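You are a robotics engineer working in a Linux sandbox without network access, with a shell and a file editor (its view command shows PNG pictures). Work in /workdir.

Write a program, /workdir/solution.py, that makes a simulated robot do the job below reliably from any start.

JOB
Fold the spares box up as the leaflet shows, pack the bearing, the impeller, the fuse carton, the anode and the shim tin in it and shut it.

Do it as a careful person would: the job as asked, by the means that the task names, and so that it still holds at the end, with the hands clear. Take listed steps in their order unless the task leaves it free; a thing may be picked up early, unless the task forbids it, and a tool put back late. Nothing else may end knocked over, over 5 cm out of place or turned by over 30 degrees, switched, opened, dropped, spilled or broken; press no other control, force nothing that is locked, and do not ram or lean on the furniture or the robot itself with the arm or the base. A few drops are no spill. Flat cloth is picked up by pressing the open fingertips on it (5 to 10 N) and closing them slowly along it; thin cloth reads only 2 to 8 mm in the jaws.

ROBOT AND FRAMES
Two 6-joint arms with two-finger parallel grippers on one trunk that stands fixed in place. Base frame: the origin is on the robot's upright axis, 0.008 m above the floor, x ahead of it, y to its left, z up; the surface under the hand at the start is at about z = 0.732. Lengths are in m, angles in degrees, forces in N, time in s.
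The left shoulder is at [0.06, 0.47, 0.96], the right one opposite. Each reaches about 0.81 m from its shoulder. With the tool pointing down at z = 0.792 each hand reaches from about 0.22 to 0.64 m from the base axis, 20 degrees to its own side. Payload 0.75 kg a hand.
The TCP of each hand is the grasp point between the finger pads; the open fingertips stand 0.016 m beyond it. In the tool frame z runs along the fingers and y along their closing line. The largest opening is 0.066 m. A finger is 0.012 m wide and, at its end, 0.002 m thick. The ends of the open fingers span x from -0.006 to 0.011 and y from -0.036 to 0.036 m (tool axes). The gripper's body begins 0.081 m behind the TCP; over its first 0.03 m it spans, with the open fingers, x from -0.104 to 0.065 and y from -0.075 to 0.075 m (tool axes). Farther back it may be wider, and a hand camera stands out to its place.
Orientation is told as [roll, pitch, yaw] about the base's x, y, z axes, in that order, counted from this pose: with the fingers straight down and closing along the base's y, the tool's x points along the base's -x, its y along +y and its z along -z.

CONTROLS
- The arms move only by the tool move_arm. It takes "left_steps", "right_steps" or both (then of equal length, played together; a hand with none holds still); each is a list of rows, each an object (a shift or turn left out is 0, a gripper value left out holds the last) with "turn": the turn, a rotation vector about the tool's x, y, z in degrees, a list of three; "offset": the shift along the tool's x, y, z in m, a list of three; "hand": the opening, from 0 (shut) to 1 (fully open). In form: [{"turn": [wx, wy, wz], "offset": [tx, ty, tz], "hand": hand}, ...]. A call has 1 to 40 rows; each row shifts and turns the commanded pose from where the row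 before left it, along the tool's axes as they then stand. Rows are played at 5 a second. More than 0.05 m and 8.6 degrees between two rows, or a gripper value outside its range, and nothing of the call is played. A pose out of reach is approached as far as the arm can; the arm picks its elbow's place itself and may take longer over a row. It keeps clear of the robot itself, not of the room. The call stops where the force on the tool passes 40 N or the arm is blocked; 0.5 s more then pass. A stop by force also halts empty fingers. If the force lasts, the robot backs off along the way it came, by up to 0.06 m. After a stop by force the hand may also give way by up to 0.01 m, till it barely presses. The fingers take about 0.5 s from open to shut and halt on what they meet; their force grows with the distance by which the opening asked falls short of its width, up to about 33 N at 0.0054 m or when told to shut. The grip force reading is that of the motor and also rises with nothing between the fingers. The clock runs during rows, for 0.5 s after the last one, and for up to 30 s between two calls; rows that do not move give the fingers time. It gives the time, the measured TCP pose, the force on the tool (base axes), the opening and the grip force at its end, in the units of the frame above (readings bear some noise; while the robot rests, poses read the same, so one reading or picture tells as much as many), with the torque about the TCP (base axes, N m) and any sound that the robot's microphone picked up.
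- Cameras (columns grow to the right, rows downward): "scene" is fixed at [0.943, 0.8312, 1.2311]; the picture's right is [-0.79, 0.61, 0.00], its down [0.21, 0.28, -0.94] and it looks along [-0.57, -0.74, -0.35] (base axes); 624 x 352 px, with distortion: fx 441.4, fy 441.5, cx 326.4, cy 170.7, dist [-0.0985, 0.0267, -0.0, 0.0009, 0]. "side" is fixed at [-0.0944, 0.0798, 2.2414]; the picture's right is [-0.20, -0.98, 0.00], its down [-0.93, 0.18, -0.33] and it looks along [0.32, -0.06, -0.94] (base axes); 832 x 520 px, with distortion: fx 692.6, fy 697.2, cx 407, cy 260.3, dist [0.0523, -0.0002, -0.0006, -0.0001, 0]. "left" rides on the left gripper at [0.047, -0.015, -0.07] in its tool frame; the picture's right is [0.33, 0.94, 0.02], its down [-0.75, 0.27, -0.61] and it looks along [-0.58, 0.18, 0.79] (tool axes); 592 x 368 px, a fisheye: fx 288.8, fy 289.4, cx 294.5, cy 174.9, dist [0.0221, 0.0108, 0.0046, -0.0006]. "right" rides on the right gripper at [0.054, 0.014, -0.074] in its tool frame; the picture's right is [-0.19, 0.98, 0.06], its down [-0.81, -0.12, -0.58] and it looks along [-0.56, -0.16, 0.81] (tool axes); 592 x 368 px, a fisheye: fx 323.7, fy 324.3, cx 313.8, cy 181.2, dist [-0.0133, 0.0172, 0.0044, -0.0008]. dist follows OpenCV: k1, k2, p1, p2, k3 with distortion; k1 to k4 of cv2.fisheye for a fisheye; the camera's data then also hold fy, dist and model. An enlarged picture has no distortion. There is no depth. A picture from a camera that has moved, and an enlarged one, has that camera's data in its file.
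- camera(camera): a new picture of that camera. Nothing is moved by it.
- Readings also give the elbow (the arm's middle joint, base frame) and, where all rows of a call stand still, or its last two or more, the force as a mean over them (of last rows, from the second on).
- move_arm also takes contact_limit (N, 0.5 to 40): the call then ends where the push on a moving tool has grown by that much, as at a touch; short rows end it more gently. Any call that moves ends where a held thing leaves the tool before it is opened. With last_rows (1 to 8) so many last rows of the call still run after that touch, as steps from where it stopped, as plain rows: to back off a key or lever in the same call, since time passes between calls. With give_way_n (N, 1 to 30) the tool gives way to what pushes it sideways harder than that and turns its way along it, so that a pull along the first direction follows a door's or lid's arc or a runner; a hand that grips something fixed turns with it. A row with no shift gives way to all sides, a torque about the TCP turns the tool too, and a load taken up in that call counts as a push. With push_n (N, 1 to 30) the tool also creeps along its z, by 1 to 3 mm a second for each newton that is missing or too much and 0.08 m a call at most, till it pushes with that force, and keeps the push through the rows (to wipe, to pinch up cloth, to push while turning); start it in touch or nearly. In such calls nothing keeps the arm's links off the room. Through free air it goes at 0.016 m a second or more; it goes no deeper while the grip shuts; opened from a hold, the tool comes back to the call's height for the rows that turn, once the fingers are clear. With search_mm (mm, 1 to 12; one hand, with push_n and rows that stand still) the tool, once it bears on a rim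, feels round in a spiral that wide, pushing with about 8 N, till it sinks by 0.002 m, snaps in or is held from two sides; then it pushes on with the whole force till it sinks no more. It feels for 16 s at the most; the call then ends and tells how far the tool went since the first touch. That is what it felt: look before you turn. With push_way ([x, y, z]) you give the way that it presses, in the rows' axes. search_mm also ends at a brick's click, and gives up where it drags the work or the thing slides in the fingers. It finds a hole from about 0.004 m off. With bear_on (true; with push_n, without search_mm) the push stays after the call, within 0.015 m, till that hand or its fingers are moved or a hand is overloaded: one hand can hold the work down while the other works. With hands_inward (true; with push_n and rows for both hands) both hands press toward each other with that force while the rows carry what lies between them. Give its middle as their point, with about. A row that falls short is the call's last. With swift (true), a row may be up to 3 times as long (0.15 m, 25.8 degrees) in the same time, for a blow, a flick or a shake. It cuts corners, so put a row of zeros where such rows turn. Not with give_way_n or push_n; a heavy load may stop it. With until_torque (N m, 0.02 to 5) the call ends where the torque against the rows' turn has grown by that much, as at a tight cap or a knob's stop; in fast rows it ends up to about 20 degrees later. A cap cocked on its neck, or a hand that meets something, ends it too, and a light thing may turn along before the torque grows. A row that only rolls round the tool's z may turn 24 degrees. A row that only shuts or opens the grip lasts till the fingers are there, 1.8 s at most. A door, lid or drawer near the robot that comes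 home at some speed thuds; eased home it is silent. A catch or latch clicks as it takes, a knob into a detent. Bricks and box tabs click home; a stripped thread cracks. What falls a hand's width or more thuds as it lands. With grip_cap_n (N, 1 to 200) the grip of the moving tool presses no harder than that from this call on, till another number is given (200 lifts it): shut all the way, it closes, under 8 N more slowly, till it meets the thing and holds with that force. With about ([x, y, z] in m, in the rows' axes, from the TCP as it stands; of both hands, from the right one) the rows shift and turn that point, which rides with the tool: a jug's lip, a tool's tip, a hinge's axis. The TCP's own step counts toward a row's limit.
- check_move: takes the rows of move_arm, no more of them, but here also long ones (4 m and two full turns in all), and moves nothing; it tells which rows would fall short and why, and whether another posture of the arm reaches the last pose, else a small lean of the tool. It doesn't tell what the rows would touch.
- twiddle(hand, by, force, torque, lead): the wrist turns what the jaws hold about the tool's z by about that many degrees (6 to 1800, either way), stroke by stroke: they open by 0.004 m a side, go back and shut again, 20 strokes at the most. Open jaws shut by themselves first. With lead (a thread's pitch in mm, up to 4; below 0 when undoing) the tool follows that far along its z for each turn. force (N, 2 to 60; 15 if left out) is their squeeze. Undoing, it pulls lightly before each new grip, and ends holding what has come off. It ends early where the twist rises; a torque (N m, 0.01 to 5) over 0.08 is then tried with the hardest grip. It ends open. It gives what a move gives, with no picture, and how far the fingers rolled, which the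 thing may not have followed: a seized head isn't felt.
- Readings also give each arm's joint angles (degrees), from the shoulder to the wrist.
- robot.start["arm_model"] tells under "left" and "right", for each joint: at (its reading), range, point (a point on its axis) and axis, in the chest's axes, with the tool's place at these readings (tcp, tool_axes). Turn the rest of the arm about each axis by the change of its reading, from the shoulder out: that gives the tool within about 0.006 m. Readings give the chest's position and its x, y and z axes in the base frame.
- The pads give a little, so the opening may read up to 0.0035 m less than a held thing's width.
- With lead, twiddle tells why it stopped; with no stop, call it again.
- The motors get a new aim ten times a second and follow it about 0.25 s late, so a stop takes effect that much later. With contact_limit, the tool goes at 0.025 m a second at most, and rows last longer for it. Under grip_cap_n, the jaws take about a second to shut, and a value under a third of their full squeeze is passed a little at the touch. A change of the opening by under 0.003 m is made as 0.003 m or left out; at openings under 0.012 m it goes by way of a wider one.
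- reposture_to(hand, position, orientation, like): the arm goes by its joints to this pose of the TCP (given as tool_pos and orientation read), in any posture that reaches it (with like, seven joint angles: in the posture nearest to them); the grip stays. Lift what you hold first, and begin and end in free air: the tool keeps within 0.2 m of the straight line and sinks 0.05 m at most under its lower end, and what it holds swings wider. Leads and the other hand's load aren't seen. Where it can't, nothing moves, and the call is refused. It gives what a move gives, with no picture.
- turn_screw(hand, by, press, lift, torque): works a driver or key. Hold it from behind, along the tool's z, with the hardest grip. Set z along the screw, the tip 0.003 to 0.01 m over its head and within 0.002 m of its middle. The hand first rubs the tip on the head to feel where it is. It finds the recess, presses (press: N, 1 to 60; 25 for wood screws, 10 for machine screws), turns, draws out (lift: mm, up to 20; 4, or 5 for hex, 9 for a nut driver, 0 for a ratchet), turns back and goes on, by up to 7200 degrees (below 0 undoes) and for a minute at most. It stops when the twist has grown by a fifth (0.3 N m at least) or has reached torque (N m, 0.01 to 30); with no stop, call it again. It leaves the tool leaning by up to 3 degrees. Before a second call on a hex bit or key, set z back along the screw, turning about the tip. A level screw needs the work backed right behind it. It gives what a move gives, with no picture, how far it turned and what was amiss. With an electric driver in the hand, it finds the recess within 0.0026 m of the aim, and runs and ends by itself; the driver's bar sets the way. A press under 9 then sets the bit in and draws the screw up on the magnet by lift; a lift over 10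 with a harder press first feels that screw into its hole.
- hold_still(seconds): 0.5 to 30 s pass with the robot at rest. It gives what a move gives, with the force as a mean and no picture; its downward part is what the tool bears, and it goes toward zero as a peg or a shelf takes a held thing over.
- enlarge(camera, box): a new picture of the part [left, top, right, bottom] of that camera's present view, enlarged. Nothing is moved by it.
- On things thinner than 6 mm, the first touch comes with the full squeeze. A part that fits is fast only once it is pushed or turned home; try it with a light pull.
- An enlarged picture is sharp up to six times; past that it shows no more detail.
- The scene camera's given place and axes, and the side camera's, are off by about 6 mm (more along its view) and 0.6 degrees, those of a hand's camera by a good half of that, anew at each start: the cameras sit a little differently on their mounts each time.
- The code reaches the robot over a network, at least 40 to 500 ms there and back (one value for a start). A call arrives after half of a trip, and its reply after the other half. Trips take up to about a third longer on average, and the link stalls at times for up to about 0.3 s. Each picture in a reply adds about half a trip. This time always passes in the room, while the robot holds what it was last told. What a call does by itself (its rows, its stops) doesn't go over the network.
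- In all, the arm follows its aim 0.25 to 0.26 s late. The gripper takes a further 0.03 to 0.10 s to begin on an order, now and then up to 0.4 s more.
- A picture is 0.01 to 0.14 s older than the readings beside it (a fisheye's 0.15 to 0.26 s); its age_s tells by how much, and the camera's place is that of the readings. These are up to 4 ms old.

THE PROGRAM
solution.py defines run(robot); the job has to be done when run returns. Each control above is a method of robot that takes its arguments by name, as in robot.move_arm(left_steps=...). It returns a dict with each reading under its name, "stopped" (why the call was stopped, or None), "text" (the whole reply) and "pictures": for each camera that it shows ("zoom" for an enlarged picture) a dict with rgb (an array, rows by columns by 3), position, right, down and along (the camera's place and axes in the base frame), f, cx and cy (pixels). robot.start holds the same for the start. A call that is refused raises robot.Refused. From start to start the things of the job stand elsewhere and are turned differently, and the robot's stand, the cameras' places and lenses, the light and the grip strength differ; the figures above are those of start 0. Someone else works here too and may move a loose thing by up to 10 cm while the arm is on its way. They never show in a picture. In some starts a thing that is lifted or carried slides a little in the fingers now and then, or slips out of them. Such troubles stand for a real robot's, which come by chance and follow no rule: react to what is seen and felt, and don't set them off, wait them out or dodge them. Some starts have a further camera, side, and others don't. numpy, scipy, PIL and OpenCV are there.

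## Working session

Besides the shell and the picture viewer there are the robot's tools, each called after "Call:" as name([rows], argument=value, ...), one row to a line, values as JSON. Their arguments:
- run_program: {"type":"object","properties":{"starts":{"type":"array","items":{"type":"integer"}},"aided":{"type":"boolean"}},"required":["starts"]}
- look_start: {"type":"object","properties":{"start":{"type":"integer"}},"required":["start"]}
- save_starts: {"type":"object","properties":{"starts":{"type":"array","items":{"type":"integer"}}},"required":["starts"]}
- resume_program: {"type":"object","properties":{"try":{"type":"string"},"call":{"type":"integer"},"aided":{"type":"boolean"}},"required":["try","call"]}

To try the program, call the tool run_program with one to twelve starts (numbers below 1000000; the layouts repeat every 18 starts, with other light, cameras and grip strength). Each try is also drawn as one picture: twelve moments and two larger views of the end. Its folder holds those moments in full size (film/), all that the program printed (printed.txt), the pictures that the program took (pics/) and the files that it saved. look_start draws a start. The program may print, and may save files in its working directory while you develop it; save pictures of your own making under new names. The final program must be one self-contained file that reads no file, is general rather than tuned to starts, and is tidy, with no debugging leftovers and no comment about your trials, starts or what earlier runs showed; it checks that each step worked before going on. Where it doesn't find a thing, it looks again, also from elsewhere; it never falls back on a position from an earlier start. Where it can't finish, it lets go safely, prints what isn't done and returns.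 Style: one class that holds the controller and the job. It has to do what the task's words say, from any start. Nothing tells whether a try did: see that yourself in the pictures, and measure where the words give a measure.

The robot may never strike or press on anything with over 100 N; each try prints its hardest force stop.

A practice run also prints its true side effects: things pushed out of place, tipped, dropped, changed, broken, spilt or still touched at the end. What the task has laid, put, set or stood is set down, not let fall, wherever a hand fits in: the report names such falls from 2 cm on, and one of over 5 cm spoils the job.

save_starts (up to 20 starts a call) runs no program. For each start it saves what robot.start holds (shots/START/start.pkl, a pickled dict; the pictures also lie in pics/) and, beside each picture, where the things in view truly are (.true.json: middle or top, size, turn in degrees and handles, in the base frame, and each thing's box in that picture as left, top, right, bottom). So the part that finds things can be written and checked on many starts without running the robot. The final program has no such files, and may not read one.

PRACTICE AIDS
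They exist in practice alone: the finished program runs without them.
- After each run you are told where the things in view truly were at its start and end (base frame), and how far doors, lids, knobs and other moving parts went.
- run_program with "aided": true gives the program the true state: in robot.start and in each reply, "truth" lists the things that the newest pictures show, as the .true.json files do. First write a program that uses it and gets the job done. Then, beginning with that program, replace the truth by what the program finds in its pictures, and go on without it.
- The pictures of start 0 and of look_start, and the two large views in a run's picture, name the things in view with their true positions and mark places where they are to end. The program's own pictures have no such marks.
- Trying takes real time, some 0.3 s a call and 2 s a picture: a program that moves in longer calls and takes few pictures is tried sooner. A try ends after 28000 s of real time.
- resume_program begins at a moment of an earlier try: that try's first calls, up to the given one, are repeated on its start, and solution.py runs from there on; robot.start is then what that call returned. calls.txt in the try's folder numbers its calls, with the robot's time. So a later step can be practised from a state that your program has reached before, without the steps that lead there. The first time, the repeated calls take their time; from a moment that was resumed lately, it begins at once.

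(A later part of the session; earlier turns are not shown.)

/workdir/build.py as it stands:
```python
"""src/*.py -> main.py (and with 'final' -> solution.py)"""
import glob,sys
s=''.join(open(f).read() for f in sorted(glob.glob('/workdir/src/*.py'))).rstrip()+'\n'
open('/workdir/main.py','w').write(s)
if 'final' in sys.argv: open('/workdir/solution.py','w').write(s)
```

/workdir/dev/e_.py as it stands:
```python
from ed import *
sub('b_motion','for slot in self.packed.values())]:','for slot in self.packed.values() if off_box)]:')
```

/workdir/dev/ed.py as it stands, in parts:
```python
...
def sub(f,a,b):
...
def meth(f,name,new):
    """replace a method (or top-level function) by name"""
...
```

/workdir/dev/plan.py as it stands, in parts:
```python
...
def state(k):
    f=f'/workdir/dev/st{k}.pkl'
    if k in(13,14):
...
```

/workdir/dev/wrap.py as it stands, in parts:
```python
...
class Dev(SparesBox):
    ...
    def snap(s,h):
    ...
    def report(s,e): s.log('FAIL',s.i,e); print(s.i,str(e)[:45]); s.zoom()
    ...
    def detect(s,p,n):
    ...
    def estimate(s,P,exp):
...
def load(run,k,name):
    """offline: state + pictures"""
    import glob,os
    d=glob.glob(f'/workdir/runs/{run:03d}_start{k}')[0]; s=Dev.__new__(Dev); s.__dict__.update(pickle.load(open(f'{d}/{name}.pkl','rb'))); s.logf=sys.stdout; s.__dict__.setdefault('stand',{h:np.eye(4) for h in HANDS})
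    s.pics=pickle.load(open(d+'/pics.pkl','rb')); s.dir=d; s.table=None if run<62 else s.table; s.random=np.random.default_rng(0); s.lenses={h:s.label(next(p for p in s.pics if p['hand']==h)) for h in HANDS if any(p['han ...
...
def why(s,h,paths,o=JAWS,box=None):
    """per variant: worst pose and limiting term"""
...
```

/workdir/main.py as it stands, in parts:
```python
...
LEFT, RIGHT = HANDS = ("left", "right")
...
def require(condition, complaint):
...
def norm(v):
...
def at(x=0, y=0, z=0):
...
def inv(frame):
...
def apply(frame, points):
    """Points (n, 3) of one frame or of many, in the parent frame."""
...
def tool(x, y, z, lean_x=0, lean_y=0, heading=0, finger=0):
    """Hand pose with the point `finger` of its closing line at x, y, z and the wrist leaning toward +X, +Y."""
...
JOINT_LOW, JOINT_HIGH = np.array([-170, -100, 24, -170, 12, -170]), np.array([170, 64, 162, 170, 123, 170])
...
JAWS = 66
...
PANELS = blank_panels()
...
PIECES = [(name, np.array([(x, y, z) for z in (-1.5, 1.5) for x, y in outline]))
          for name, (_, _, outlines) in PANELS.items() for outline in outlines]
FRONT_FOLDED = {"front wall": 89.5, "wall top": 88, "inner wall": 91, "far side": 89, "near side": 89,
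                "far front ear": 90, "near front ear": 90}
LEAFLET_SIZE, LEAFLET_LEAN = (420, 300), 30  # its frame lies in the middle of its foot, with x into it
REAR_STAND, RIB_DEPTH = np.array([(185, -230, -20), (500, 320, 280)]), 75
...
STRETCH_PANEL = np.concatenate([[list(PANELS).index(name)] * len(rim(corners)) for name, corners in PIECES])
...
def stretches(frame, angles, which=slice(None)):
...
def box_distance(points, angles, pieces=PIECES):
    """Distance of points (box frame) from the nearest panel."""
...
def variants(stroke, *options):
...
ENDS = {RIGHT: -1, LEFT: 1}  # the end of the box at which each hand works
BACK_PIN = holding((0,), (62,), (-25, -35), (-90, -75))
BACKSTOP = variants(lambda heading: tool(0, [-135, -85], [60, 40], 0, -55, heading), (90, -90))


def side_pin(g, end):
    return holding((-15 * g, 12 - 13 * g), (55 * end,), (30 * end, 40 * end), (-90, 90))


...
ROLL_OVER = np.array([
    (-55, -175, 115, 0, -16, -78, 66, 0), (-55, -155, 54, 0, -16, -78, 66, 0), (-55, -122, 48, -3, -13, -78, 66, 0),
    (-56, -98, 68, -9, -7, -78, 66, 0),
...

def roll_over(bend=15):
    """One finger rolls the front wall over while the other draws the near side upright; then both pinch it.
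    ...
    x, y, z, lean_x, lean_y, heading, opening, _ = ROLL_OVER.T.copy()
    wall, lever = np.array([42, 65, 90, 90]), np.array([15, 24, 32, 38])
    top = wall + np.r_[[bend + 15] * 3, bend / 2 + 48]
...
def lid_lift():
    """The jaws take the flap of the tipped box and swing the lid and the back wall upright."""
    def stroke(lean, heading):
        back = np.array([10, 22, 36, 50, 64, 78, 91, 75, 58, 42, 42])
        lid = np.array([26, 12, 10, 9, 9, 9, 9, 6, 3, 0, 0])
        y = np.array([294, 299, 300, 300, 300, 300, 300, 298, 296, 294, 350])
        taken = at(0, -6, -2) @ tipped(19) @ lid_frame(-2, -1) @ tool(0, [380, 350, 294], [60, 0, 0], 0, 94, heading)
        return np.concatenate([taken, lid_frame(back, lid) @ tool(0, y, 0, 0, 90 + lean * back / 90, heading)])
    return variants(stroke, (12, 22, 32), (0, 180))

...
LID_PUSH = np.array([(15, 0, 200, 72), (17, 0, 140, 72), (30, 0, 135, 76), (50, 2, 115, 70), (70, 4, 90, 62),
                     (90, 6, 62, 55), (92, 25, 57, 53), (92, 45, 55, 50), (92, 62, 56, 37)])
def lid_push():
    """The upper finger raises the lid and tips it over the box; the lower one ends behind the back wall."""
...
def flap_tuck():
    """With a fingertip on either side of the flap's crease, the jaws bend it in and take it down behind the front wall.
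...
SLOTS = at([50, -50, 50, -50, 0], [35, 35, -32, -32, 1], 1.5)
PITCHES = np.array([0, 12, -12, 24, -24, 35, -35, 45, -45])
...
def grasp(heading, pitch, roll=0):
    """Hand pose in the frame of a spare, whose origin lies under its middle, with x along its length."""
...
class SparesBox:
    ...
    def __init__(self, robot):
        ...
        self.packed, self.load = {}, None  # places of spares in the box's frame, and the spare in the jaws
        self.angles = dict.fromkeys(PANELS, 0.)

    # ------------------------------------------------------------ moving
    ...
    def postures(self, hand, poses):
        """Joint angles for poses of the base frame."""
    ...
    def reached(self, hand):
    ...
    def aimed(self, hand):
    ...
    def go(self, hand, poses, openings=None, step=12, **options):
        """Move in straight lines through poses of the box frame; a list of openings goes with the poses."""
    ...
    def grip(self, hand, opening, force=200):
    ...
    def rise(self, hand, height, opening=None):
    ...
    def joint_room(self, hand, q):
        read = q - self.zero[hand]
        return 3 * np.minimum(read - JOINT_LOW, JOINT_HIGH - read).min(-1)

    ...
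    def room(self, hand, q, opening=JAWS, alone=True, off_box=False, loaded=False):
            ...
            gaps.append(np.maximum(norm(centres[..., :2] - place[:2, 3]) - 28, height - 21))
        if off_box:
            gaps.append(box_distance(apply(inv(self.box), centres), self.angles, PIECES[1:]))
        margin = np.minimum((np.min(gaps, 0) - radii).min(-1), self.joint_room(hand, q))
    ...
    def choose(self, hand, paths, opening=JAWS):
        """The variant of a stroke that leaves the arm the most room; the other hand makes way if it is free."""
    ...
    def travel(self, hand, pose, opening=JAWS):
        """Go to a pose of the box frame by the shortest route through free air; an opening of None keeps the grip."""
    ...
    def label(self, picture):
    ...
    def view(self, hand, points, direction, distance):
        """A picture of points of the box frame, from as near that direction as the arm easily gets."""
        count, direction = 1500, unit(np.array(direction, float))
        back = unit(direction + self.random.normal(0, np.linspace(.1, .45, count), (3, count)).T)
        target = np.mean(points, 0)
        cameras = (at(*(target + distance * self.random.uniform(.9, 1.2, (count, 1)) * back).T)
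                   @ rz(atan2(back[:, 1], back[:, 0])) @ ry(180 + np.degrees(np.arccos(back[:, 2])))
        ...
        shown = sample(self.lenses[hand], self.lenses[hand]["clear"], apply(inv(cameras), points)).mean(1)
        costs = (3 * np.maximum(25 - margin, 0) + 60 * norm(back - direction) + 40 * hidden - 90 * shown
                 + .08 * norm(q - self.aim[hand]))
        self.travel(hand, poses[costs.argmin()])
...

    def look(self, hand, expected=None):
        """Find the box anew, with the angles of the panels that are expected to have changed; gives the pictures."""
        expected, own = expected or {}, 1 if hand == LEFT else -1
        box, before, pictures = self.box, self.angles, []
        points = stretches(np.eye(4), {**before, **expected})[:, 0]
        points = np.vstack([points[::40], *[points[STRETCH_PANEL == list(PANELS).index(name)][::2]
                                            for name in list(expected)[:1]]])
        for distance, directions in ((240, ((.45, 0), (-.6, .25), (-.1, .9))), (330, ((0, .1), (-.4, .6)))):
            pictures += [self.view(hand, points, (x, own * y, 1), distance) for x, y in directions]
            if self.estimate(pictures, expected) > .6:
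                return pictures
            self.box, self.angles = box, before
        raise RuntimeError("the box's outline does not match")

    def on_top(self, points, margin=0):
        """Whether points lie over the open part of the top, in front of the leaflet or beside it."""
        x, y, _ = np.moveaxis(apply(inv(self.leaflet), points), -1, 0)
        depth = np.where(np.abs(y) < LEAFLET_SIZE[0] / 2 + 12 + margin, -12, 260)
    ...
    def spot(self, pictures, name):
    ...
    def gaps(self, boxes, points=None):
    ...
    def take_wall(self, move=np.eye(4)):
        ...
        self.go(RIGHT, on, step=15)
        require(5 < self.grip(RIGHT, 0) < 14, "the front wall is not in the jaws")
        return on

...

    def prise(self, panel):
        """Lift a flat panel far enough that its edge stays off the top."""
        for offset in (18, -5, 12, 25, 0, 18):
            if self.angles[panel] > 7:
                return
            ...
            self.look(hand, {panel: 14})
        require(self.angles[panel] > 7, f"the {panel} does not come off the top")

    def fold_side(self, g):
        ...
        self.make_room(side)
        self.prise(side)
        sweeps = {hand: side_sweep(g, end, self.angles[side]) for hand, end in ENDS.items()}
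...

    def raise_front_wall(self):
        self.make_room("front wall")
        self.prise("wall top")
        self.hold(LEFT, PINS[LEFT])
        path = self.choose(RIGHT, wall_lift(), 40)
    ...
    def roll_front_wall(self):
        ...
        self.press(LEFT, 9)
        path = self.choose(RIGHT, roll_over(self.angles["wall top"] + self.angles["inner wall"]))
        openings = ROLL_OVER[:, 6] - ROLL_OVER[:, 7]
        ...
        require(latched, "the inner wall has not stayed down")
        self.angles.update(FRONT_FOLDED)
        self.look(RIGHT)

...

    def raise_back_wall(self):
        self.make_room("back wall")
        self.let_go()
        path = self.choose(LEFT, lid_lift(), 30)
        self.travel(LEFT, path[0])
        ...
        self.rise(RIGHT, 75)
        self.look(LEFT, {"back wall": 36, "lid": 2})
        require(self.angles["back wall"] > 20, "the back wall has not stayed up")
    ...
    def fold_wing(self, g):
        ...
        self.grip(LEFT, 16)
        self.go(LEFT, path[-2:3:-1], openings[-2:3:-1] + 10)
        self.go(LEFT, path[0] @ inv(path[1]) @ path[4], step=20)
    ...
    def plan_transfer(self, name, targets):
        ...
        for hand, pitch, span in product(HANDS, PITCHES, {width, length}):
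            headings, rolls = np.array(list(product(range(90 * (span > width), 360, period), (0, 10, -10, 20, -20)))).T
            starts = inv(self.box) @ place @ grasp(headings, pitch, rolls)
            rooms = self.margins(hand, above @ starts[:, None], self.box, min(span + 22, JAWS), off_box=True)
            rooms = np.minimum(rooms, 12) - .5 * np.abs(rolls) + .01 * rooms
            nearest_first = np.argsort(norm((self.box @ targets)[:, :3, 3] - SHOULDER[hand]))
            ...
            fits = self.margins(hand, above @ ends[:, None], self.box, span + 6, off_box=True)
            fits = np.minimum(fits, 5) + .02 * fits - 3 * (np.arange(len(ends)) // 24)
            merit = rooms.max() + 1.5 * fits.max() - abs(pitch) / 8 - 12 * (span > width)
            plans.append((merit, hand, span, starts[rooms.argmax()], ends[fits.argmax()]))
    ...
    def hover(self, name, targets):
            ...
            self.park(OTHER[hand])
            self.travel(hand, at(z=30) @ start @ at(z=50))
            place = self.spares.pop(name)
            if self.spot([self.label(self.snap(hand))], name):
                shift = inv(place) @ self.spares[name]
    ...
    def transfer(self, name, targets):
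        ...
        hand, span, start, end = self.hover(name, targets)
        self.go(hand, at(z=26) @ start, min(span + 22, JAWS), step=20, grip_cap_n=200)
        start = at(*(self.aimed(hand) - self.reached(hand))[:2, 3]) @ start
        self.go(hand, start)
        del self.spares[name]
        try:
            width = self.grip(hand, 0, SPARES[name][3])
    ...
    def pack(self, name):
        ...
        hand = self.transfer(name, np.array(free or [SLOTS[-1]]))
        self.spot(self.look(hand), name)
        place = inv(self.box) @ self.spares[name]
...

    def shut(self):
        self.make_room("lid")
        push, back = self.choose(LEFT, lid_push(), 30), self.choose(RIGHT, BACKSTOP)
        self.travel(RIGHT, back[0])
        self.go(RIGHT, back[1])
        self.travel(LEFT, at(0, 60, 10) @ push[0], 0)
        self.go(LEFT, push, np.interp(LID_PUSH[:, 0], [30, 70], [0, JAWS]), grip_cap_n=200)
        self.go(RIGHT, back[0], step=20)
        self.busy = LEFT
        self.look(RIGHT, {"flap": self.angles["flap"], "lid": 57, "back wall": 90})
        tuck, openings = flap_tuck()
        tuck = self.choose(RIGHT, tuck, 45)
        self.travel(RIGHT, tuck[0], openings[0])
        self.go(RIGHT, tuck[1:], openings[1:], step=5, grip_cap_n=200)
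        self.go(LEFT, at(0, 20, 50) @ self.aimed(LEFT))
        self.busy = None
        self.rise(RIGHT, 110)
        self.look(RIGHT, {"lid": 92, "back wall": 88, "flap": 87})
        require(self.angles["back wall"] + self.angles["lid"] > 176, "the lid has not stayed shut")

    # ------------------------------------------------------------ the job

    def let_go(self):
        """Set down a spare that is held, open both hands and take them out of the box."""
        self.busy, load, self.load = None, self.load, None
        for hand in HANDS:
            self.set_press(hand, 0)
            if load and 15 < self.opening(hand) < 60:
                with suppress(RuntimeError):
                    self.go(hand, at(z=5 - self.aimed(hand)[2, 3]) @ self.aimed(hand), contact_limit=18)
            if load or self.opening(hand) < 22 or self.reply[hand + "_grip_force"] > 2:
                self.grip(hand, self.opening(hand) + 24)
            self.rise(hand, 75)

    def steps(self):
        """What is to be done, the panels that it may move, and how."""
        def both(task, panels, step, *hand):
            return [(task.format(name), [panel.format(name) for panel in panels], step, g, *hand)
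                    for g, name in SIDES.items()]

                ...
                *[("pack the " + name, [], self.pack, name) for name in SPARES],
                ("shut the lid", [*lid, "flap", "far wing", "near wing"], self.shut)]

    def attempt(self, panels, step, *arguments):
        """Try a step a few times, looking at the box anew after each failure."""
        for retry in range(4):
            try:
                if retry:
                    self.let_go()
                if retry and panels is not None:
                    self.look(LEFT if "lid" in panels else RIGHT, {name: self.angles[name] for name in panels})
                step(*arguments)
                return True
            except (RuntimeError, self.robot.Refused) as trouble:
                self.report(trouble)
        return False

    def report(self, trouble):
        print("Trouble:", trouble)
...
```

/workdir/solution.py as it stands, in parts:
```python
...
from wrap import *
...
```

```bash
cd /workdir/dev && cat ed.py && cat > /tmp/e.py <<'E'
import sys; sys.path.insert(0,'/workdir/dev')
from ed import *
sub('b_motion','''        return 3 * np.minimum(read - JOINT_LOW, JOINT_HIGH - read).min(-1)''','''        return np.minimum(3 * np.minimum(read - JOINT_LOW, JOINT_HIGH - read).min(-1), read[..., 2] - JOINT_LOW[2])''')
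sub('b_motion','''        self.angles = dict.fromkeys(PANELS, 0.)
''','''        self.angles, self.loose = dict.fromkeys(PANELS, 0.), []  # fold angles, and the panels that the step may move
        self.outcomes = [{}]  # changes of the angles that the arms have to allow for
''')
sub('b_motion','''        if off_box:
            gaps.append(box_distance(apply(inv(self.box), centres), self.angles, PIECES[1:]))''','''        for changes in self.outcomes if off_box else ():
            gaps.append(box_distance(apply(inv(self.box), centres), {**self.angles, **changes}, PIECES[1:]))''')
sub('a_strokes','variants(stroke, (12, 22, 32), (0, 180))','variants(stroke, (22, 32, 42), (0,))')
sub('a_strokes','''    def stroke(lean, heading):
        back''','''    def stroke(lean):
        back''')
sub('a_strokes','''[60, 0, 0], 0, 94, heading)''','''[60, 0, 0], 0, 94)''')
sub('a_strokes','''90 + lean * back / 90, heading)])
    return variants(stroke, (22, 32, 42), (0,))''','''90 + lean * back / 90)])
    return variants(stroke, (22, 32, 42))''')
sub('a_strokes','(-55, -175, 115, 0, -16, -78, 66, 0), (-55, -155, 54, 0, -16, -78, 66, 0),','(-55, -200, 115, 0, -16, -78, 66, 0), (-55, -185, 42, 0, -16, -78, 66, 0),')
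sub('a_strokes','def roll_over(bend=15):','def roll_over(start=40, bend=15):')
sub('a_strokes','np.array([42, 65, 90, 90]), np.array([15, 24, 32, 38])','np.array([np.clip(start, 20, 42), 65, 90, 90]), np.array([12, 22, 32, 38])')
sub('e_job','roll_over(self.angles["wall top"] + self.angles["inner wall"])','roll_over(self.angles["front wall"], self.angles["wall top"] + self.angles["inner wall"])')
sub('e_job','''        self.grip(RIGHT, 0)
        self.grip(RIGHT, 0, 7)''','''        require(self.grip(RIGHT, 0) > 4, "the front wall has not come along")
        self.grip(RIGHT, 0, 7)''')
sub('e_job','def prise(self, panel):','def prise(self, panel, least):')
sub('e_job','if self.angles[panel] > 7:','if self.angles[panel] > least:')
sub('e_job','require(self.angles[panel] > 7,','require(self.angles[panel] > least,')
sub('e_job','self.prise(side)','self.prise(side, 7)')
sub('e_job','self.prise("wall top")','self.prise("wall top", 9)')
sub('e_job','''    def raise_front_wall(self):
''','''    def raise_front_wall(self):
        if self.angles["front wall"] > 28:
            return
''')
sub('e_job','''    def raise_back_wall(self):
''','''    def raise_back_wall(self):
        if self.angles["back wall"] > 20:
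            return
''')
sub('e_job','{"back wall": 36, "lid": 2}','{"back wall": 34, "lid": 0, "flap": -9}')
sub('e_job','self.go(LEFT, path[-2:3:-1], openings[-2:3:-1] + 10)','self.go(LEFT, at(z=-7) @ path[-2:3:-1], openings[-2:3:-1] + 8)')
sub('e_job','''        self.angles.update(FRONT_FOLDED)
        self.look(RIGHT)''','''        self.angles.update(FRONT_FOLDED)
        self.look(RIGHT, {})''')
sub('e_job','''            headings, rolls = np.array(list(product(range(90 * (span > width), 360, period), (0, 10, -10, 20, -20)))).T
            starts = inv(self.box) @ place @ grasp(headings, pitch, rolls)
''','''            squares = range(90 * (span > width), 360, period)
            headings, skews, rolls = np.array(list(product(squares, (0, 8, -8, 16, -16), (0, 8, -8, 16, -16)))).T
            starts = inv(self.box) @ place @ grasp(headings + skews, pitch, rolls)
            if self.joint_room(hand, self.postures(hand, self.box @ starts)).max() < -60 and plans:
                continue
''')
sub('e_job','''np.minimum(rooms, 12) - .5 * np.abs(rolls) + .01 * rooms''','''np.minimum(rooms, 12) - .6 * np.abs(rolls) - np.abs(skews) * (period - 20) / 320 + .01 * rooms''')
sub('e_job','''min(span + 22, JAWS), off_box''','''min(span + 26, JAWS), off_box''')
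sub('e_job','''min(span + 22, JAWS), step''','''min(span + 26, JAWS), step''')
sub('e_job','at(z=30) @ start @ at(z=50)','at(z=12) @ start @ at(z=70)')
sub('e_job','if self.spot([self.label(self.snap(hand))], name):','if self.spot([self.label(self.snap(hand))], name, place):')
sub('e_job','''        self.go(hand, start)
        del''','''        self.go(hand, start)
        self.go(hand, at(z=np.clip((start - self.reached(hand))[2, 3], -8, 0)) @ start)
        del''')
sub('e_job','self.spot(self.look(hand), name)','self.spot(self.look(hand), name, self.spares[name])')
meth('d_look','spot','''    def spot(self, pictures, name, expected=None):
        """Note where a spare is, if one of the pictures shows it; where it is expected, a weaker likeness will do."""
        matches = [self.detect(picture, name) for picture in pictures]
        scores = [score + .17 * (expected is not None and norm((place - expected)[:2, 3]) < 20) for score, place in matches]
        if max(scores) > .62:
            self.spares[name] = matches[np.argmax(scores)][1]
        return max(scores) > .62
''')
sub('d_look','''        cameras = (at(*(target + distance * self.random.uniform(.9, 1.2, (count, 1)) * back).T)''','''        stretch = .9 + self.random.exponential(.25, count)
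        cameras = (at(*(target + distance * stretch[:, None] * back).T)''')
sub('d_look','''        costs = (3 * np.maximum(25 - margin, 0) + 60 * norm(back - direction) + 40 * hidden - 90 * shown
                 + .08 * norm(q - self.aim[hand]))''','''        costs = (np.maximum(25 - margin, 0) ** 2 / 2 + 60 * norm(back - direction) + 80 * np.maximum(stretch - 1.15, 0)
                 + 40 * hidden - 90 * shown + .08 * norm(q - self.aim[hand]))''')
sub('d_look','count, direction = 1500,','count, direction = 2000,')
meth('d_look','look','''    def look(self, hand, expected=None):
        """Find the box anew, with the angles of the panels that may have changed; gives the pictures."""
        if expected is None:
            expected = {name: self.angles[name] for name in self.loose}
        box, before, pictures = self.box, self.angles, []
        points = stretches(np.eye(4), {**before, **expected})[:, 0]
        points = np.vstack([points[::40], *[points[STRETCH_PANEL == list(PANELS).index(name)][::2]
                                            for name in list(expected)[:1]]])
        self.outcomes = [{}, expected]
        for distance, directions in ((240, ((.45, 0), (-.6, .25), (-.1, .9))), (330, ((0, .1), (-.4, .6)))):
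            pictures += [self.view(hand, points, (x, ENDS[hand] * y, 1), distance) for x, y in directions]
            if self.estimate(pictures, expected) > .6:
                self.outcomes = [{}]
                return pictures
            self.box, self.angles = box, before
        raise RuntimeError("the box's outline does not match")
''')
meth('e_job','shut','''    def shut(self):
        if self.angles["back wall"] + self.angles["lid"] < 168:
            self.make_room("lid")
            self.tip_lid()
            self.tuck_flap()
        above, on = self.choose(RIGHT, LID_PAT)
        self.travel(RIGHT, above)
        self.go(RIGHT, on)
        self.rise(RIGHT, 110)
        self.look(RIGHT, SHUT)
        require(self.angles["back wall"] + self.angles["lid"] > 174, "the lid has not stayed down")

    def tip_lid(self):
        """The left hand brings the lid over the box and stays there, while the right one keeps the box from sliding."""
        push, back = self.choose(LEFT, lid_push(), 30), self.choose(RIGHT, BACKSTOP)
        self.travel(RIGHT, back[0])
        self.go(RIGHT, back[1])
        self.travel(LEFT, at(0, 60, 10) @ push[0], 0)
        self.angles.update(AJAR)
        self.go(LEFT, push, np.interp(LID_PUSH[:, 0], [30, 70], [0, JAWS]), grip_cap_n=200)
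        self.go(RIGHT, back[0], step=20)
        self.busy = LEFT
        self.look(RIGHT, {"flap": self.angles["flap"], "lid": 58, "back wall": 90})

    def tuck_flap(self):
        tuck, openings = flap_tuck()
        try:
            require(self.angles["back wall"] + self.angles["lid"] > 130, "the lid has not come over")
            tuck = self.choose(RIGHT, tuck, 45)
            self.travel(RIGHT, tuck[0], openings[0])
            self.go(RIGHT, tuck[1:], openings[1:], step=5, grip_cap_n=200)
        finally:
            self.busy = None
            self.angles.update(AJAR)
            self.go(LEFT, at(0, [20, 110], [40, 70]) @ self.aimed(LEFT))
        self.rise(RIGHT, 110)
        self.look(RIGHT, SHUT)
        require(self.angles["back wall"] + self.angles["lid"] > 168, "the flap has not gone in")
''')
meth('e_job','attempt','''    def attempt(self, panels, step, *arguments):
        """Try a step a few times, looking at the box anew after each failure."""
        self.loose = panels
        for retry in range(4):
            try:
                if retry:
                    self.let_go()
                if retry and panels is not None:
                    self.look(LEFT if "lid" in panels else RIGHT)
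                step(*arguments)
                return True
            except (RuntimeError, self.robot.Refused) as trouble:
                self.report(trouble)
        return False
''')
sub('e_job','''[*lid, "flap", "far wing", "near wing"], self.shut''','''["lid", "back wall", "flap"], self.shut''')
sub('a_strokes','''

def side_pin''','''LID_PAT = variants(lambda lean, heading: tool(0, -58, [100, 47], 0, lean, heading), (-10, 0), (-90, 90))


def side_pin''') if 0 else None
sub('a_strokes','''0, -55, heading), (90, -90))
''','''0, -55, heading), (90, -90))
LID_PAT = variants(lambda lean, heading: tool(0, -58, [100, 48], 0, lean, heading), (-10, 0), (-90, 90))
''')
sub('a_head','''LEAFLET_SIZE, LEAFLET_LEAN''','''AJAR = {"back wall": 56, "lid": 30}  # where a lid that was brought over springs back to
SHUT = {"lid": 92, "back wall": 88}
LEAFLET_SIZE, LEAFLET_LEAN''')
E
python3 /tmp/e.py && cd .. && python3 build.py && sed -i 's/s.logf=sys.stdout;/s.logf=sys.stdout; s.outcomes=[{}]; s.loose=[];/' dev/wrap.py && cat > /tmp/a.py <<'E'
import sys; sys.path.insert(0,'/workdir/dev')
from wrap import *
s=load(67,15,'s17')
n='shim tin'
for P in (PITCHES,[52,-52],[58,-58]):
  main.PITCHES=P
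  t=time.time(); m,h,span,st,en=s.plan_transfer(n,SLOTS[2:3]); print(m,h,span,time.time()-t); print(st[:3].round(2).ravel())
  q=s.postures(h,s.box@st); print(q); pl=s.spares.pop(n); why(s,h,np.array([[st,at(z=8)@st]])); s.spares[n]=pl
E
python3 /tmp/a.py; dev/dry2 20 2>&1 | cut -c1-200 | tail -40
```

```text
"""tiny editing helpers"""
import re
def sub(f,a,b):
    f='/workdir/src/'+f+'.py'; s=open(f).read(); assert s.count(a)==1,(s.count(a),a); open(f,'w').write(s.replace(a,b))
def meth(f,name,new):
    """replace a method (or top-level function) by name"""
    f='/workdir/src/'+f+'.py'; s=open(f).read(); m=re.search(r'^( *)def '+name+r'\(.*?(?=^ {0,4}(?:def |@|class |# ---|[A-Z_]+ = )|\Z)' if '    def '+name+'(' in s else r'^()def '+name+r'\(.*?(?=^\S|\Z)',s,re.S|re.M)
    open(f,'w').write(s[:m.start()]+(new.strip('\n')+('\n\n' if m.group(1) else '\n\n\n') if new else '')+s[m.end():])
-8.904289893536856 right 44 0.31890392303466797
[   0.7   -0.1   -0.7  353.7    0.1    1.    -0.1 -309.9    0.7    0.     0.7    5.5]
[ 7.8 68.9 43.3  7.2 23.1 -9.8]
scene(0, 11)=-8 joint(0, 1)=-14 | 
-17.403625623143487 right 44 0.13954424858093262
[   0.6   -0.2   -0.8  354.2    0.1    1.    -0.1 -309.5    0.8    0.     0.6    6.2]
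[  6.5  66.9  51.5  36.5  12.4 -41.9]
top(0, 21)=6 scene(1, 11)=-2 joint(0, 1)=-8 | 
-27.89192366288317 right 44 0.13466906547546387
[   0.5   -0.3   -0.8  354.5    0.1    1.    -0.2 -309.     0.8    0.     0.5    6.8]
[  5.   67.   55.3  86.7  12.6 -94.9]
top(0, 21)=-5 scene(1, 11)=6 joint(0, 1)=-8 | 
TypeError: Dry.spot() takes 3 positional arguments but 4 were given
    if self.spot([self.label(self.snap(hand))], name, place):
       ~~~~~~~~~^^^^^^^^^^^^^^^^^^^^^^^^^^^^^^^^^^^^^^^^^^^^
TypeError: Dry.spot() takes 3 positional arguments but 4 were given
    if self.spot([self.label(self.snap(hand))], name, place):
       ~~~~~~~~~^^^^^^^^^^^^^^^^^^^^^^^^^^^^^^^^^^^^^^^^^^^^
TypeError: Dry.spot() takes 3 positional arguments but 4 were given
    if self.spot([self.label(self.snap(hand))], name, place):
       ~~~~~~~~~^^^^^^^^^^^^^^^^^^^^^^^^^^^^^^^^^^^^^^^^^^^^
TypeError: Dry.spot() takes 3 positional arguments but 4 were given
    if self.spot([self.label(self.snap(hand))], name, place):
       ~~~~~~~~~^^^^^^^^^^^^^^^^^^^^^^^^^^^^^^^^^^^^^^^^^^^^
TypeError: Dry.spot() takes 3 positional arguments but 4 were given
    if self.spot([self.label(self.snap(hand))], name, place):
       ~~~~~~~~~^^^^^^^^^^^^^^^^^^^^^^^^^^^^^^^^^^^^^^^^^^^^
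TypeError: Dry.spot() takes 3 positional arguments but 4 were given
    if self.spot([self.label(self.snap(hand))], name, place):
       ~~~~~~~~~^^^^^^^^^^^^^^^^^^^^^^^^^^^^^^^^^^^^^^^^^^^^
TypeError: Dry.spot() takes 3 positional arguments but 4 were given
    if self.spot([self.label(self.snap(hand))], name, place):
       ~~~~~~~~~^^^^^^^^^^^^^^^^^^^^^^^^^^^^^^^^^^^^^^^^^^^^
TypeError: Dry.spot() takes 3 positional arguments but 4 were given
    if self.spot([self.label(self.snap(hand))], name, place):
       ~~~~~~~~~^^^^^^^^^^^^^^^^^^^^^^^^^^^^^^^^^^^^^^^^^^^^
TypeError: Dry.spot() takes 3 positional arguments but 4 were given
    if self.spot([self.label(self.snap(hand))], name, place):
       ~~~~~~~~~^^^^^^^^^^^^^^^^^^^^^^^^^^^^^^^^^^^^^^^^^^^^
TypeError: Dry.spot() takes 3 positional arguments but 4 were given
    if self.spot([self.label(self.snap(hand))], name, place):
       ~~~~~~~~~^^^^^^^^^^^^^^^^^^^^^^^^^^^^^^^^^^^^^^^^^^^^
TypeError: Dry.spot() takes 3 positional arguments but 4 were given
    if self.spot([self.label(self.snap(hand))], name, place):
       ~~~~~~~~~^^^^^^^^^^^^^^^^^^^^^^^^^^^^^^^^^^^^^^^^^^^^
TypeError: Dry.spot() takes 3 positional arguments but 4 were given
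    if self.spot([self.label(self.snap(hand))], name, place):
       ~~~~~~~~~^^^^^^^^^^^^^^^^^^^^^^^^^^^^^^^^^^^^^^^^^^^^
TypeError: Dry.spot() takes 3 positional arguments but 4 were given
    if self.spot([self.label(self.snap(hand))], name, place):
       ~~~~~~~~~^^^^^^^^^^^^^^^^^^^^^^^^^^^^^^^^^^^^^^^^^^^^
TypeError: Dry.spot() takes 3 positional arguments but 4 were given
```

```bash
cd /workdir/dev && cat > /tmp/e.py <<'E'
import sys; sys.path.insert(0,'/workdir/dev')
from ed import *
sub('e_job','''            rooms = np.minimum(rooms, 12) - .6 * np.abs(rolls) - np.abs(skews) * (period - 20) / 320 + .01 * rooms
''','''            rooms = np.interp(rooms, [-500, 2, 12, 25], [-1500, 2, 12, 12.2])
            rooms -= .6 * np.abs(rolls) + np.abs(skews) * (period - 20) / 320
''')
sub('e_job','''            fits = np.minimum(fits, 5) + .02 * fits - 3 * (np.arange(len(ends)) // 24)
            merit = rooms.max() + 1.5 * fits.max() - abs''','''            fits = np.interp(fits, [-500, -2, 5, 25], [-1500, -3, 7.5, 8]) - 4.5 * (np.arange(len(ends)) // 24)
            merit = rooms.max() + fits.max() - abs''')
E
python3 /tmp/e.py && cd .. && python3 build.py && sed -i 's/def spot(s,\([a-zA-Z]*\),\([a-zA-Z]*\))/def spot(s,\1,\2,*a)/' dev/dry2 && python3 /tmp/a.py | head -4; dev/dry2 20 2>&1 | cut -c1-260 | tail -40
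```

```text
-21.984140355862223 right 44 0.28015851974487305
[   0.7    0.    -0.7  349.2   -0.2    1.    -0.1 -310.5    0.7    0.2    0.7   10.1]
[ 7.  66.2 49.3 16.1 18.3 -4.9]
scene(1, 9)=-3 joint(0, 1)=-6 | 
TypeError: Dry.spot() takes 3 positional arguments but 4 were given
    if self.spot([self.label(self.snap(hand))], name, place):
       ~~~~~~~~~^^^^^^^^^^^^^^^^^^^^^^^^^^^^^^^^^^^^^^^^^^^^
TypeError: Dry.spot() takes 3 positional arguments but 4 were given
    if self.spot([self.label(self.snap(hand))], name, place):
       ~~~~~~~~~^^^^^^^^^^^^^^^^^^^^^^^^^^^^^^^^^^^^^^^^^^^^
TypeError: Dry.spot() takes 3 positional arguments but 4 were given
    if self.spot([self.label(self.snap(hand))], name, place):
       ~~~~~~~~~^^^^^^^^^^^^^^^^^^^^^^^^^^^^^^^^^^^^^^^^^^^^
TypeError: Dry.spot() takes 3 positional arguments but 4 were given
    if self.spot([self.label(self.snap(hand))], name, place):
       ~~~~~~~~~^^^^^^^^^^^^^^^^^^^^^^^^^^^^^^^^^^^^^^^^^^^^
TypeError: Dry.spot() takes 3 positional arguments but 4 were given
    if self.spot([self.label(self.snap(hand))], name, place):
       ~~~~~~~~~^^^^^^^^^^^^^^^^^^^^^^^^^^^^^^^^^^^^^^^^^^^^
TypeError: Dry.spot() takes 3 positional arguments but 4 were given
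    if self.spot([self.label(self.snap(hand))], name, place):
       ~~~~~~~~~^^^^^^^^^^^^^^^^^^^^^^^^^^^^^^^^^^^^^^^^^^^^
TypeError: Dry.spot() takes 3 positional arguments but 4 were given
    if self.spot([self.label(self.snap(hand))], name, place):
       ~~~~~~~~~^^^^^^^^^^^^^^^^^^^^^^^^^^^^^^^^^^^^^^^^^^^^
TypeError: Dry.spot() takes 3 positional arguments but 4 were given
    if self.spot([self.label(self.snap(hand))], name, place):
       ~~~~~~~~~^^^^^^^^^^^^^^^^^^^^^^^^^^^^^^^^^^^^^^^^^^^^
TypeError: Dry.spot() takes 3 positional arguments but 4 were given
    if self.spot([self.label(self.snap(hand))], name, place):
       ~~~~~~~~~^^^^^^^^^^^^^^^^^^^^^^^^^^^^^^^^^^^^^^^^^^^^
TypeError: Dry.spot() takes 3 positional arguments but 4 were given
    if self.spot([self.label(self.snap(hand))], name, place):
       ~~~~~~~~~^^^^^^^^^^^^^^^^^^^^^^^^^^^^^^^^^^^^^^^^^^^^
TypeError: Dry.spot() takes 3 positional arguments but 4 were given
    if self.spot([self.label(self.snap(hand))], name, place):
       ~~~~~~~~~^^^^^^^^^^^^^^^^^^^^^^^^^^^^^^^^^^^^^^^^^^^^
TypeError: Dry.spot() takes 3 positional arguments but 4 were given
    if self.spot([self.label(self.snap(hand))], name, place):
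       ~~~~~~~~~^^^^^^^^^^^^^^^^^^^^^^^^^^^^^^^^^^^^^^^^^^^^
TypeError: Dry.spot() takes 3 positional arguments but 4 were given
    if self.spot([self.label(self.snap(hand))], name, place):
       ~~~~~~~~~^^^^^^^^^^^^^^^^^^^^^^^^^^^^^^^^^^^^^^^^^^^^
TypeError: Dry.spot() takes 3 positional arguments but 4 were given
```

```bash
cd /workdir && cat dev/dry2; f=$(grep -l "class Dry" dev/*.py); echo $f; sed -i 's/def spot(\([^)]*\))/def spot(\1,*a)/' $f; cat $f | cut -c1-220; dev/dry2 20 2>&1 | cut -c1-260 | awk '!s[$0]++' | tail -20
```

```text
#!/bin/bash
cd /workdir/dev; export OMP_NUM_THREADS=1; n=$1; shift; echo ${@:-$(seq 0 15)} | tr ' ' '\n' | xargs -P2 -I{} sh -c "python3 plan.py $n {} 2>&1 | tail -3 | cut -c1-450"
dev/plan.py
"""planning-only dry run on surveyed layouts: every step succeeds as expected"""
from wrap import *
from fake import Fake
import os
def state(k):
    f=f'/workdir/dev/st{k}.pkl'
    if k in(13,14):
        s=load({13:62,14:66}[k],k,'s0'); return {n:getattr(s,n) for n in'box leaflet table spares zero stand mount corr colours'.split()}
    if not os.path.exists(f):
        s=surv(k) if k<15 else load(66,15,'end'); s.table=None; P=[s.label(p) for p in s.pics if 'over_blank' in p]; tips=[s.fingertips([p for p in P if p['hand']==h]) for h in HANDS]
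        s.calibrate([p for p in P if s.locate_camera(p,s.box)],tips); s.find_furniture(P); s.fresh=s.true; s.corr=s.box@inv(s.true_box()); s.spares={n:Dev.spare(s,n) for n in SPARES if n in s.tt}
        pickle.dump({n:getattr(s,n) for n in'box leaflet table spares zero stand mount seats corr colours'.split()},open(f,'wb'))
    return pickle.load(open(f,'rb'))
class Dry(SparesBox):
    def look(s,h,e={}): s.angles.update(e)
    def seek(s,N,*a): s.spares[N[0]]=s.was
    def snap(s,h): pass
    def label(s,p): pass
    def spot(s,P,n,*a):
        if P: s.spares[n]=s.was
        return True
    def plan_transfer(s,n,t):
        p=super().plan_transfer(n,t); s.was=s.spares[n]; s.span=p[2]; print(f'{n[0]}{p[1][0].upper()}{p[0]:.0f}',end=' '); return p
    def opening(s,h): return max(super().opening(h),s.least)
    def deflection(s,h): return np.array([0,-s.trim[h],0,0,0,0])
    def grip(s,h,o,f=200):
        super().grip(h,o,f); return 60 if 50<o<56 else s.span-15 if f in(25,14,5) and sys._getframe(1).f_code.co_name=='transfer' else 5.5
    def load_offset(s,*a): return -30
    def latch_tabs(s,*a): super().latch_tabs(*a); return True
    def say(s,t): print(t,*s.box[:2,3].round().astype(int),round(yaw(s.box)),f'g{s.gaps(s.box).min(initial=999):.0f} l{s.scene_distance(np.vstack(prisms(s.box,s.angles))).min():.0f}',end=' ')
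    def drag(s,m): s.ov(m); super().drag(m); s.say(f'{s.i}>')
    def ov(s,m):
        o=s.overlaps(s.box@m).max(initial=0)
        if o>3: print(f'OV{o:.0f}',end=' ')
    def seat_tabs(s): pass
    def carry(s,m): s.ov(m); super().carry(m); s.say(f'{s.i}>>')
    def choose(s,h,P,o=JAWS):
        p=super().choose(h,P,o); m=s.merits(h,p[None],s.box,o,alone=False)[0]
        if m<2: print(f'[{s.i}{h[0]} {m:.0f}]',end=' ')
        return p
if __name__=='__main__':
  for k in map(int,sys.argv[2:] or range(16)):
    s=Dry(Fake(k)); s.least=0; s.__dict__.update(state(k)); t=time.time(); s.say(f'{k}:')
    for h in HANDS: s.anchor(h,joints(h,HOME[h]))
    for s.i,(task,_,step,*a) in list(enumerate(s.steps()))[1:int(sys.argv[1])]:
        if a and a[0] in SPARES and a[0] not in s.spares: continue
        try: step(*a)
        except RuntimeError as e: print('!!',s.i,str(e)[-14:],end=' '); s.let_go()
    print(f'T{s.robot.t:.0f} cpu{time.time()-t:.0f}',flush=True)
1: 328 -113 26 g58 l28 1> 354 -129 26 g33 l7 8>> 396 -143 23 g35 l23 9>> 372 -166 2 g59 l5 12>> 329 -133 -7 g75 l82 bR20 iR19 fL18 aL15 sR20 T753 cpu24
0: 318 -247 -1 g16 l14 1> 341 -67 -1 g37 l13 2>> 390 -69 -12 g44 l16 4>> 387 -68 2 g34 l5 6>> 390 -74 5 g35 l6 12>> 370 -93 1 g99 l26 bL-3 iR20 fR17 aR17 sL13 T817 cpu28
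2: 391 -65 29 g101 l57 1> 370 -45 29 g128 l62 6>> 423 -96 18 g92 l5 11>> 417 -72 17 g128 l47 12>> 415 -74 6 g142 l55 bL18 iL11 fR20 aR-0 sR13 T744 cpu23
3: 413 9 35 g58 l10 1> 404 -28 35 g34 l36 3>> 383 -32 18 g44 l19 9>> 453 -140 19 g52 l9 11>> 434 -61 21 g73 l38 12>> 427 -68 7 g111 l47 bL18 iR20 fR15 aL16 sR17 T800 cpu28
4: 330 -87 2 g29 l7 aL20 sL18 OV29 [2r -2] 2>> 384 23 -11 g18 l14 4>> 385 19 -10 g26 l13 [4r 1] 6>> 391 59 -11 g28 l20 [8l 1] 12>> 356 -10 -17 g35 l23 bR20 iR20 fR20 aL6 sL18 T824 cpu27
5: 363 -233 7 g7 l20 1> 361 -201 7 g39 l19 2>> 358 -196 24 g73 l23 8>> 403 -124 18 g35 l5 12>> 361 -116 -12 g35 l37 bR18 iL17 fL14 aR20 sR20 T756 cpu26
6: 364 -114 13 g25 l60 2>> 374 -98 12 g36 l72 9>> 359 -80 -2 g81 l42 bR20 iL20 fR20 aR20 sL15 T739 cpu17
7: 348 -158 2 g56 l1 1> 339 -96 2 g37 l12 [2r -0] 2>> 393 -93 -2 g29 l4 3>> 358 -93 3 g35 l25 6>> 375 -88 10 g37 l16 12>> 357 -108 -1 g84 l42 bL18 iL17 fR20 aR15 sR20 T791 cpu28
8: 251 -145 -4 g58 l40 1> 286 -127 -4 g38 l13 iL20 OV20 2>> 374 26 -16 g28 l18 4>> 384 25 -11 g32 l6 6>> 390 63 -9 g23 l5 12>> 357 -10 -16 g35 l29 bR20 iL20 fL8 aR20 sR20 T839 cpu33
9: 378 -106 20 g60 l3 1> 368 -125 20 g74 l14 9>> 362 -66 -1 g31 l8 14>> 345 -85 -4 g104 l63 bR20 iR20 fR17 aL20 sL15 T741 cpu18
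11: 346 -138 10 g46 l3 2>> 388 -124 6 g46 l4 3>> 371 -117 2 g42 l7 [6r -5] 12>> 356 -119 -14 g87 l34 bR17 iL18 fR20 aL14 sR18 T785 cpu20
10: 298 -155 4 g26 l51 2>> 356 -151 21 g33 l4 3>> 334 -136 21 g55 l22 6>> 377 -150 23 g32 l5 9>> 387 -164 11 g33 l5 [9l 0] 12>> 340 -122 -6 g44 l44 bR20 iL18 fR20 aR18 sL13 T814 cpu27
13: 337 -234 -3 g62 l53 1> 378 -178 -3 g28 l16 2>> 369 -171 22 g115 l21 9>> 353 -175 1 g31 l56 12>> 331 -131 -5 g55 l102 bR20 iL17 fR17 aR18 sL13 T782 cpu26
12: 371 -60 36 g20 l53 bL20 fR19 1> 407 -33 36 g60 l12 [1l -2] 2>> 369 -44 19 g74 l14 9>> 436 -153 19 g53 l5 11>> 418 -80 20 g128 l33 12>> 412 -87 6 g117 l41 bL18 iR12 fR19 aL16 sR20 T844 cpu43
15: 432 -97 5 g53 l36 1> 401 -116 5 g89 l66 12>> 380 -99 2 g128 l134 bL18 iR20 fR20 aL17 sR-21 T714 cpu17
14: 349 -218 30 g42 l-4 [1r -3] 2>> 351 -206 28 g37 l14 4>> 356 -184 30 g30 l4 6>> 356 -185 30 g29 l36 bL20 sL20 9>> 360 -168 1 g117 l12 12>> 362 -114 -12 g86 l32 bL18 iR20 fR20 aR20 sL12 T867 cpu43
```

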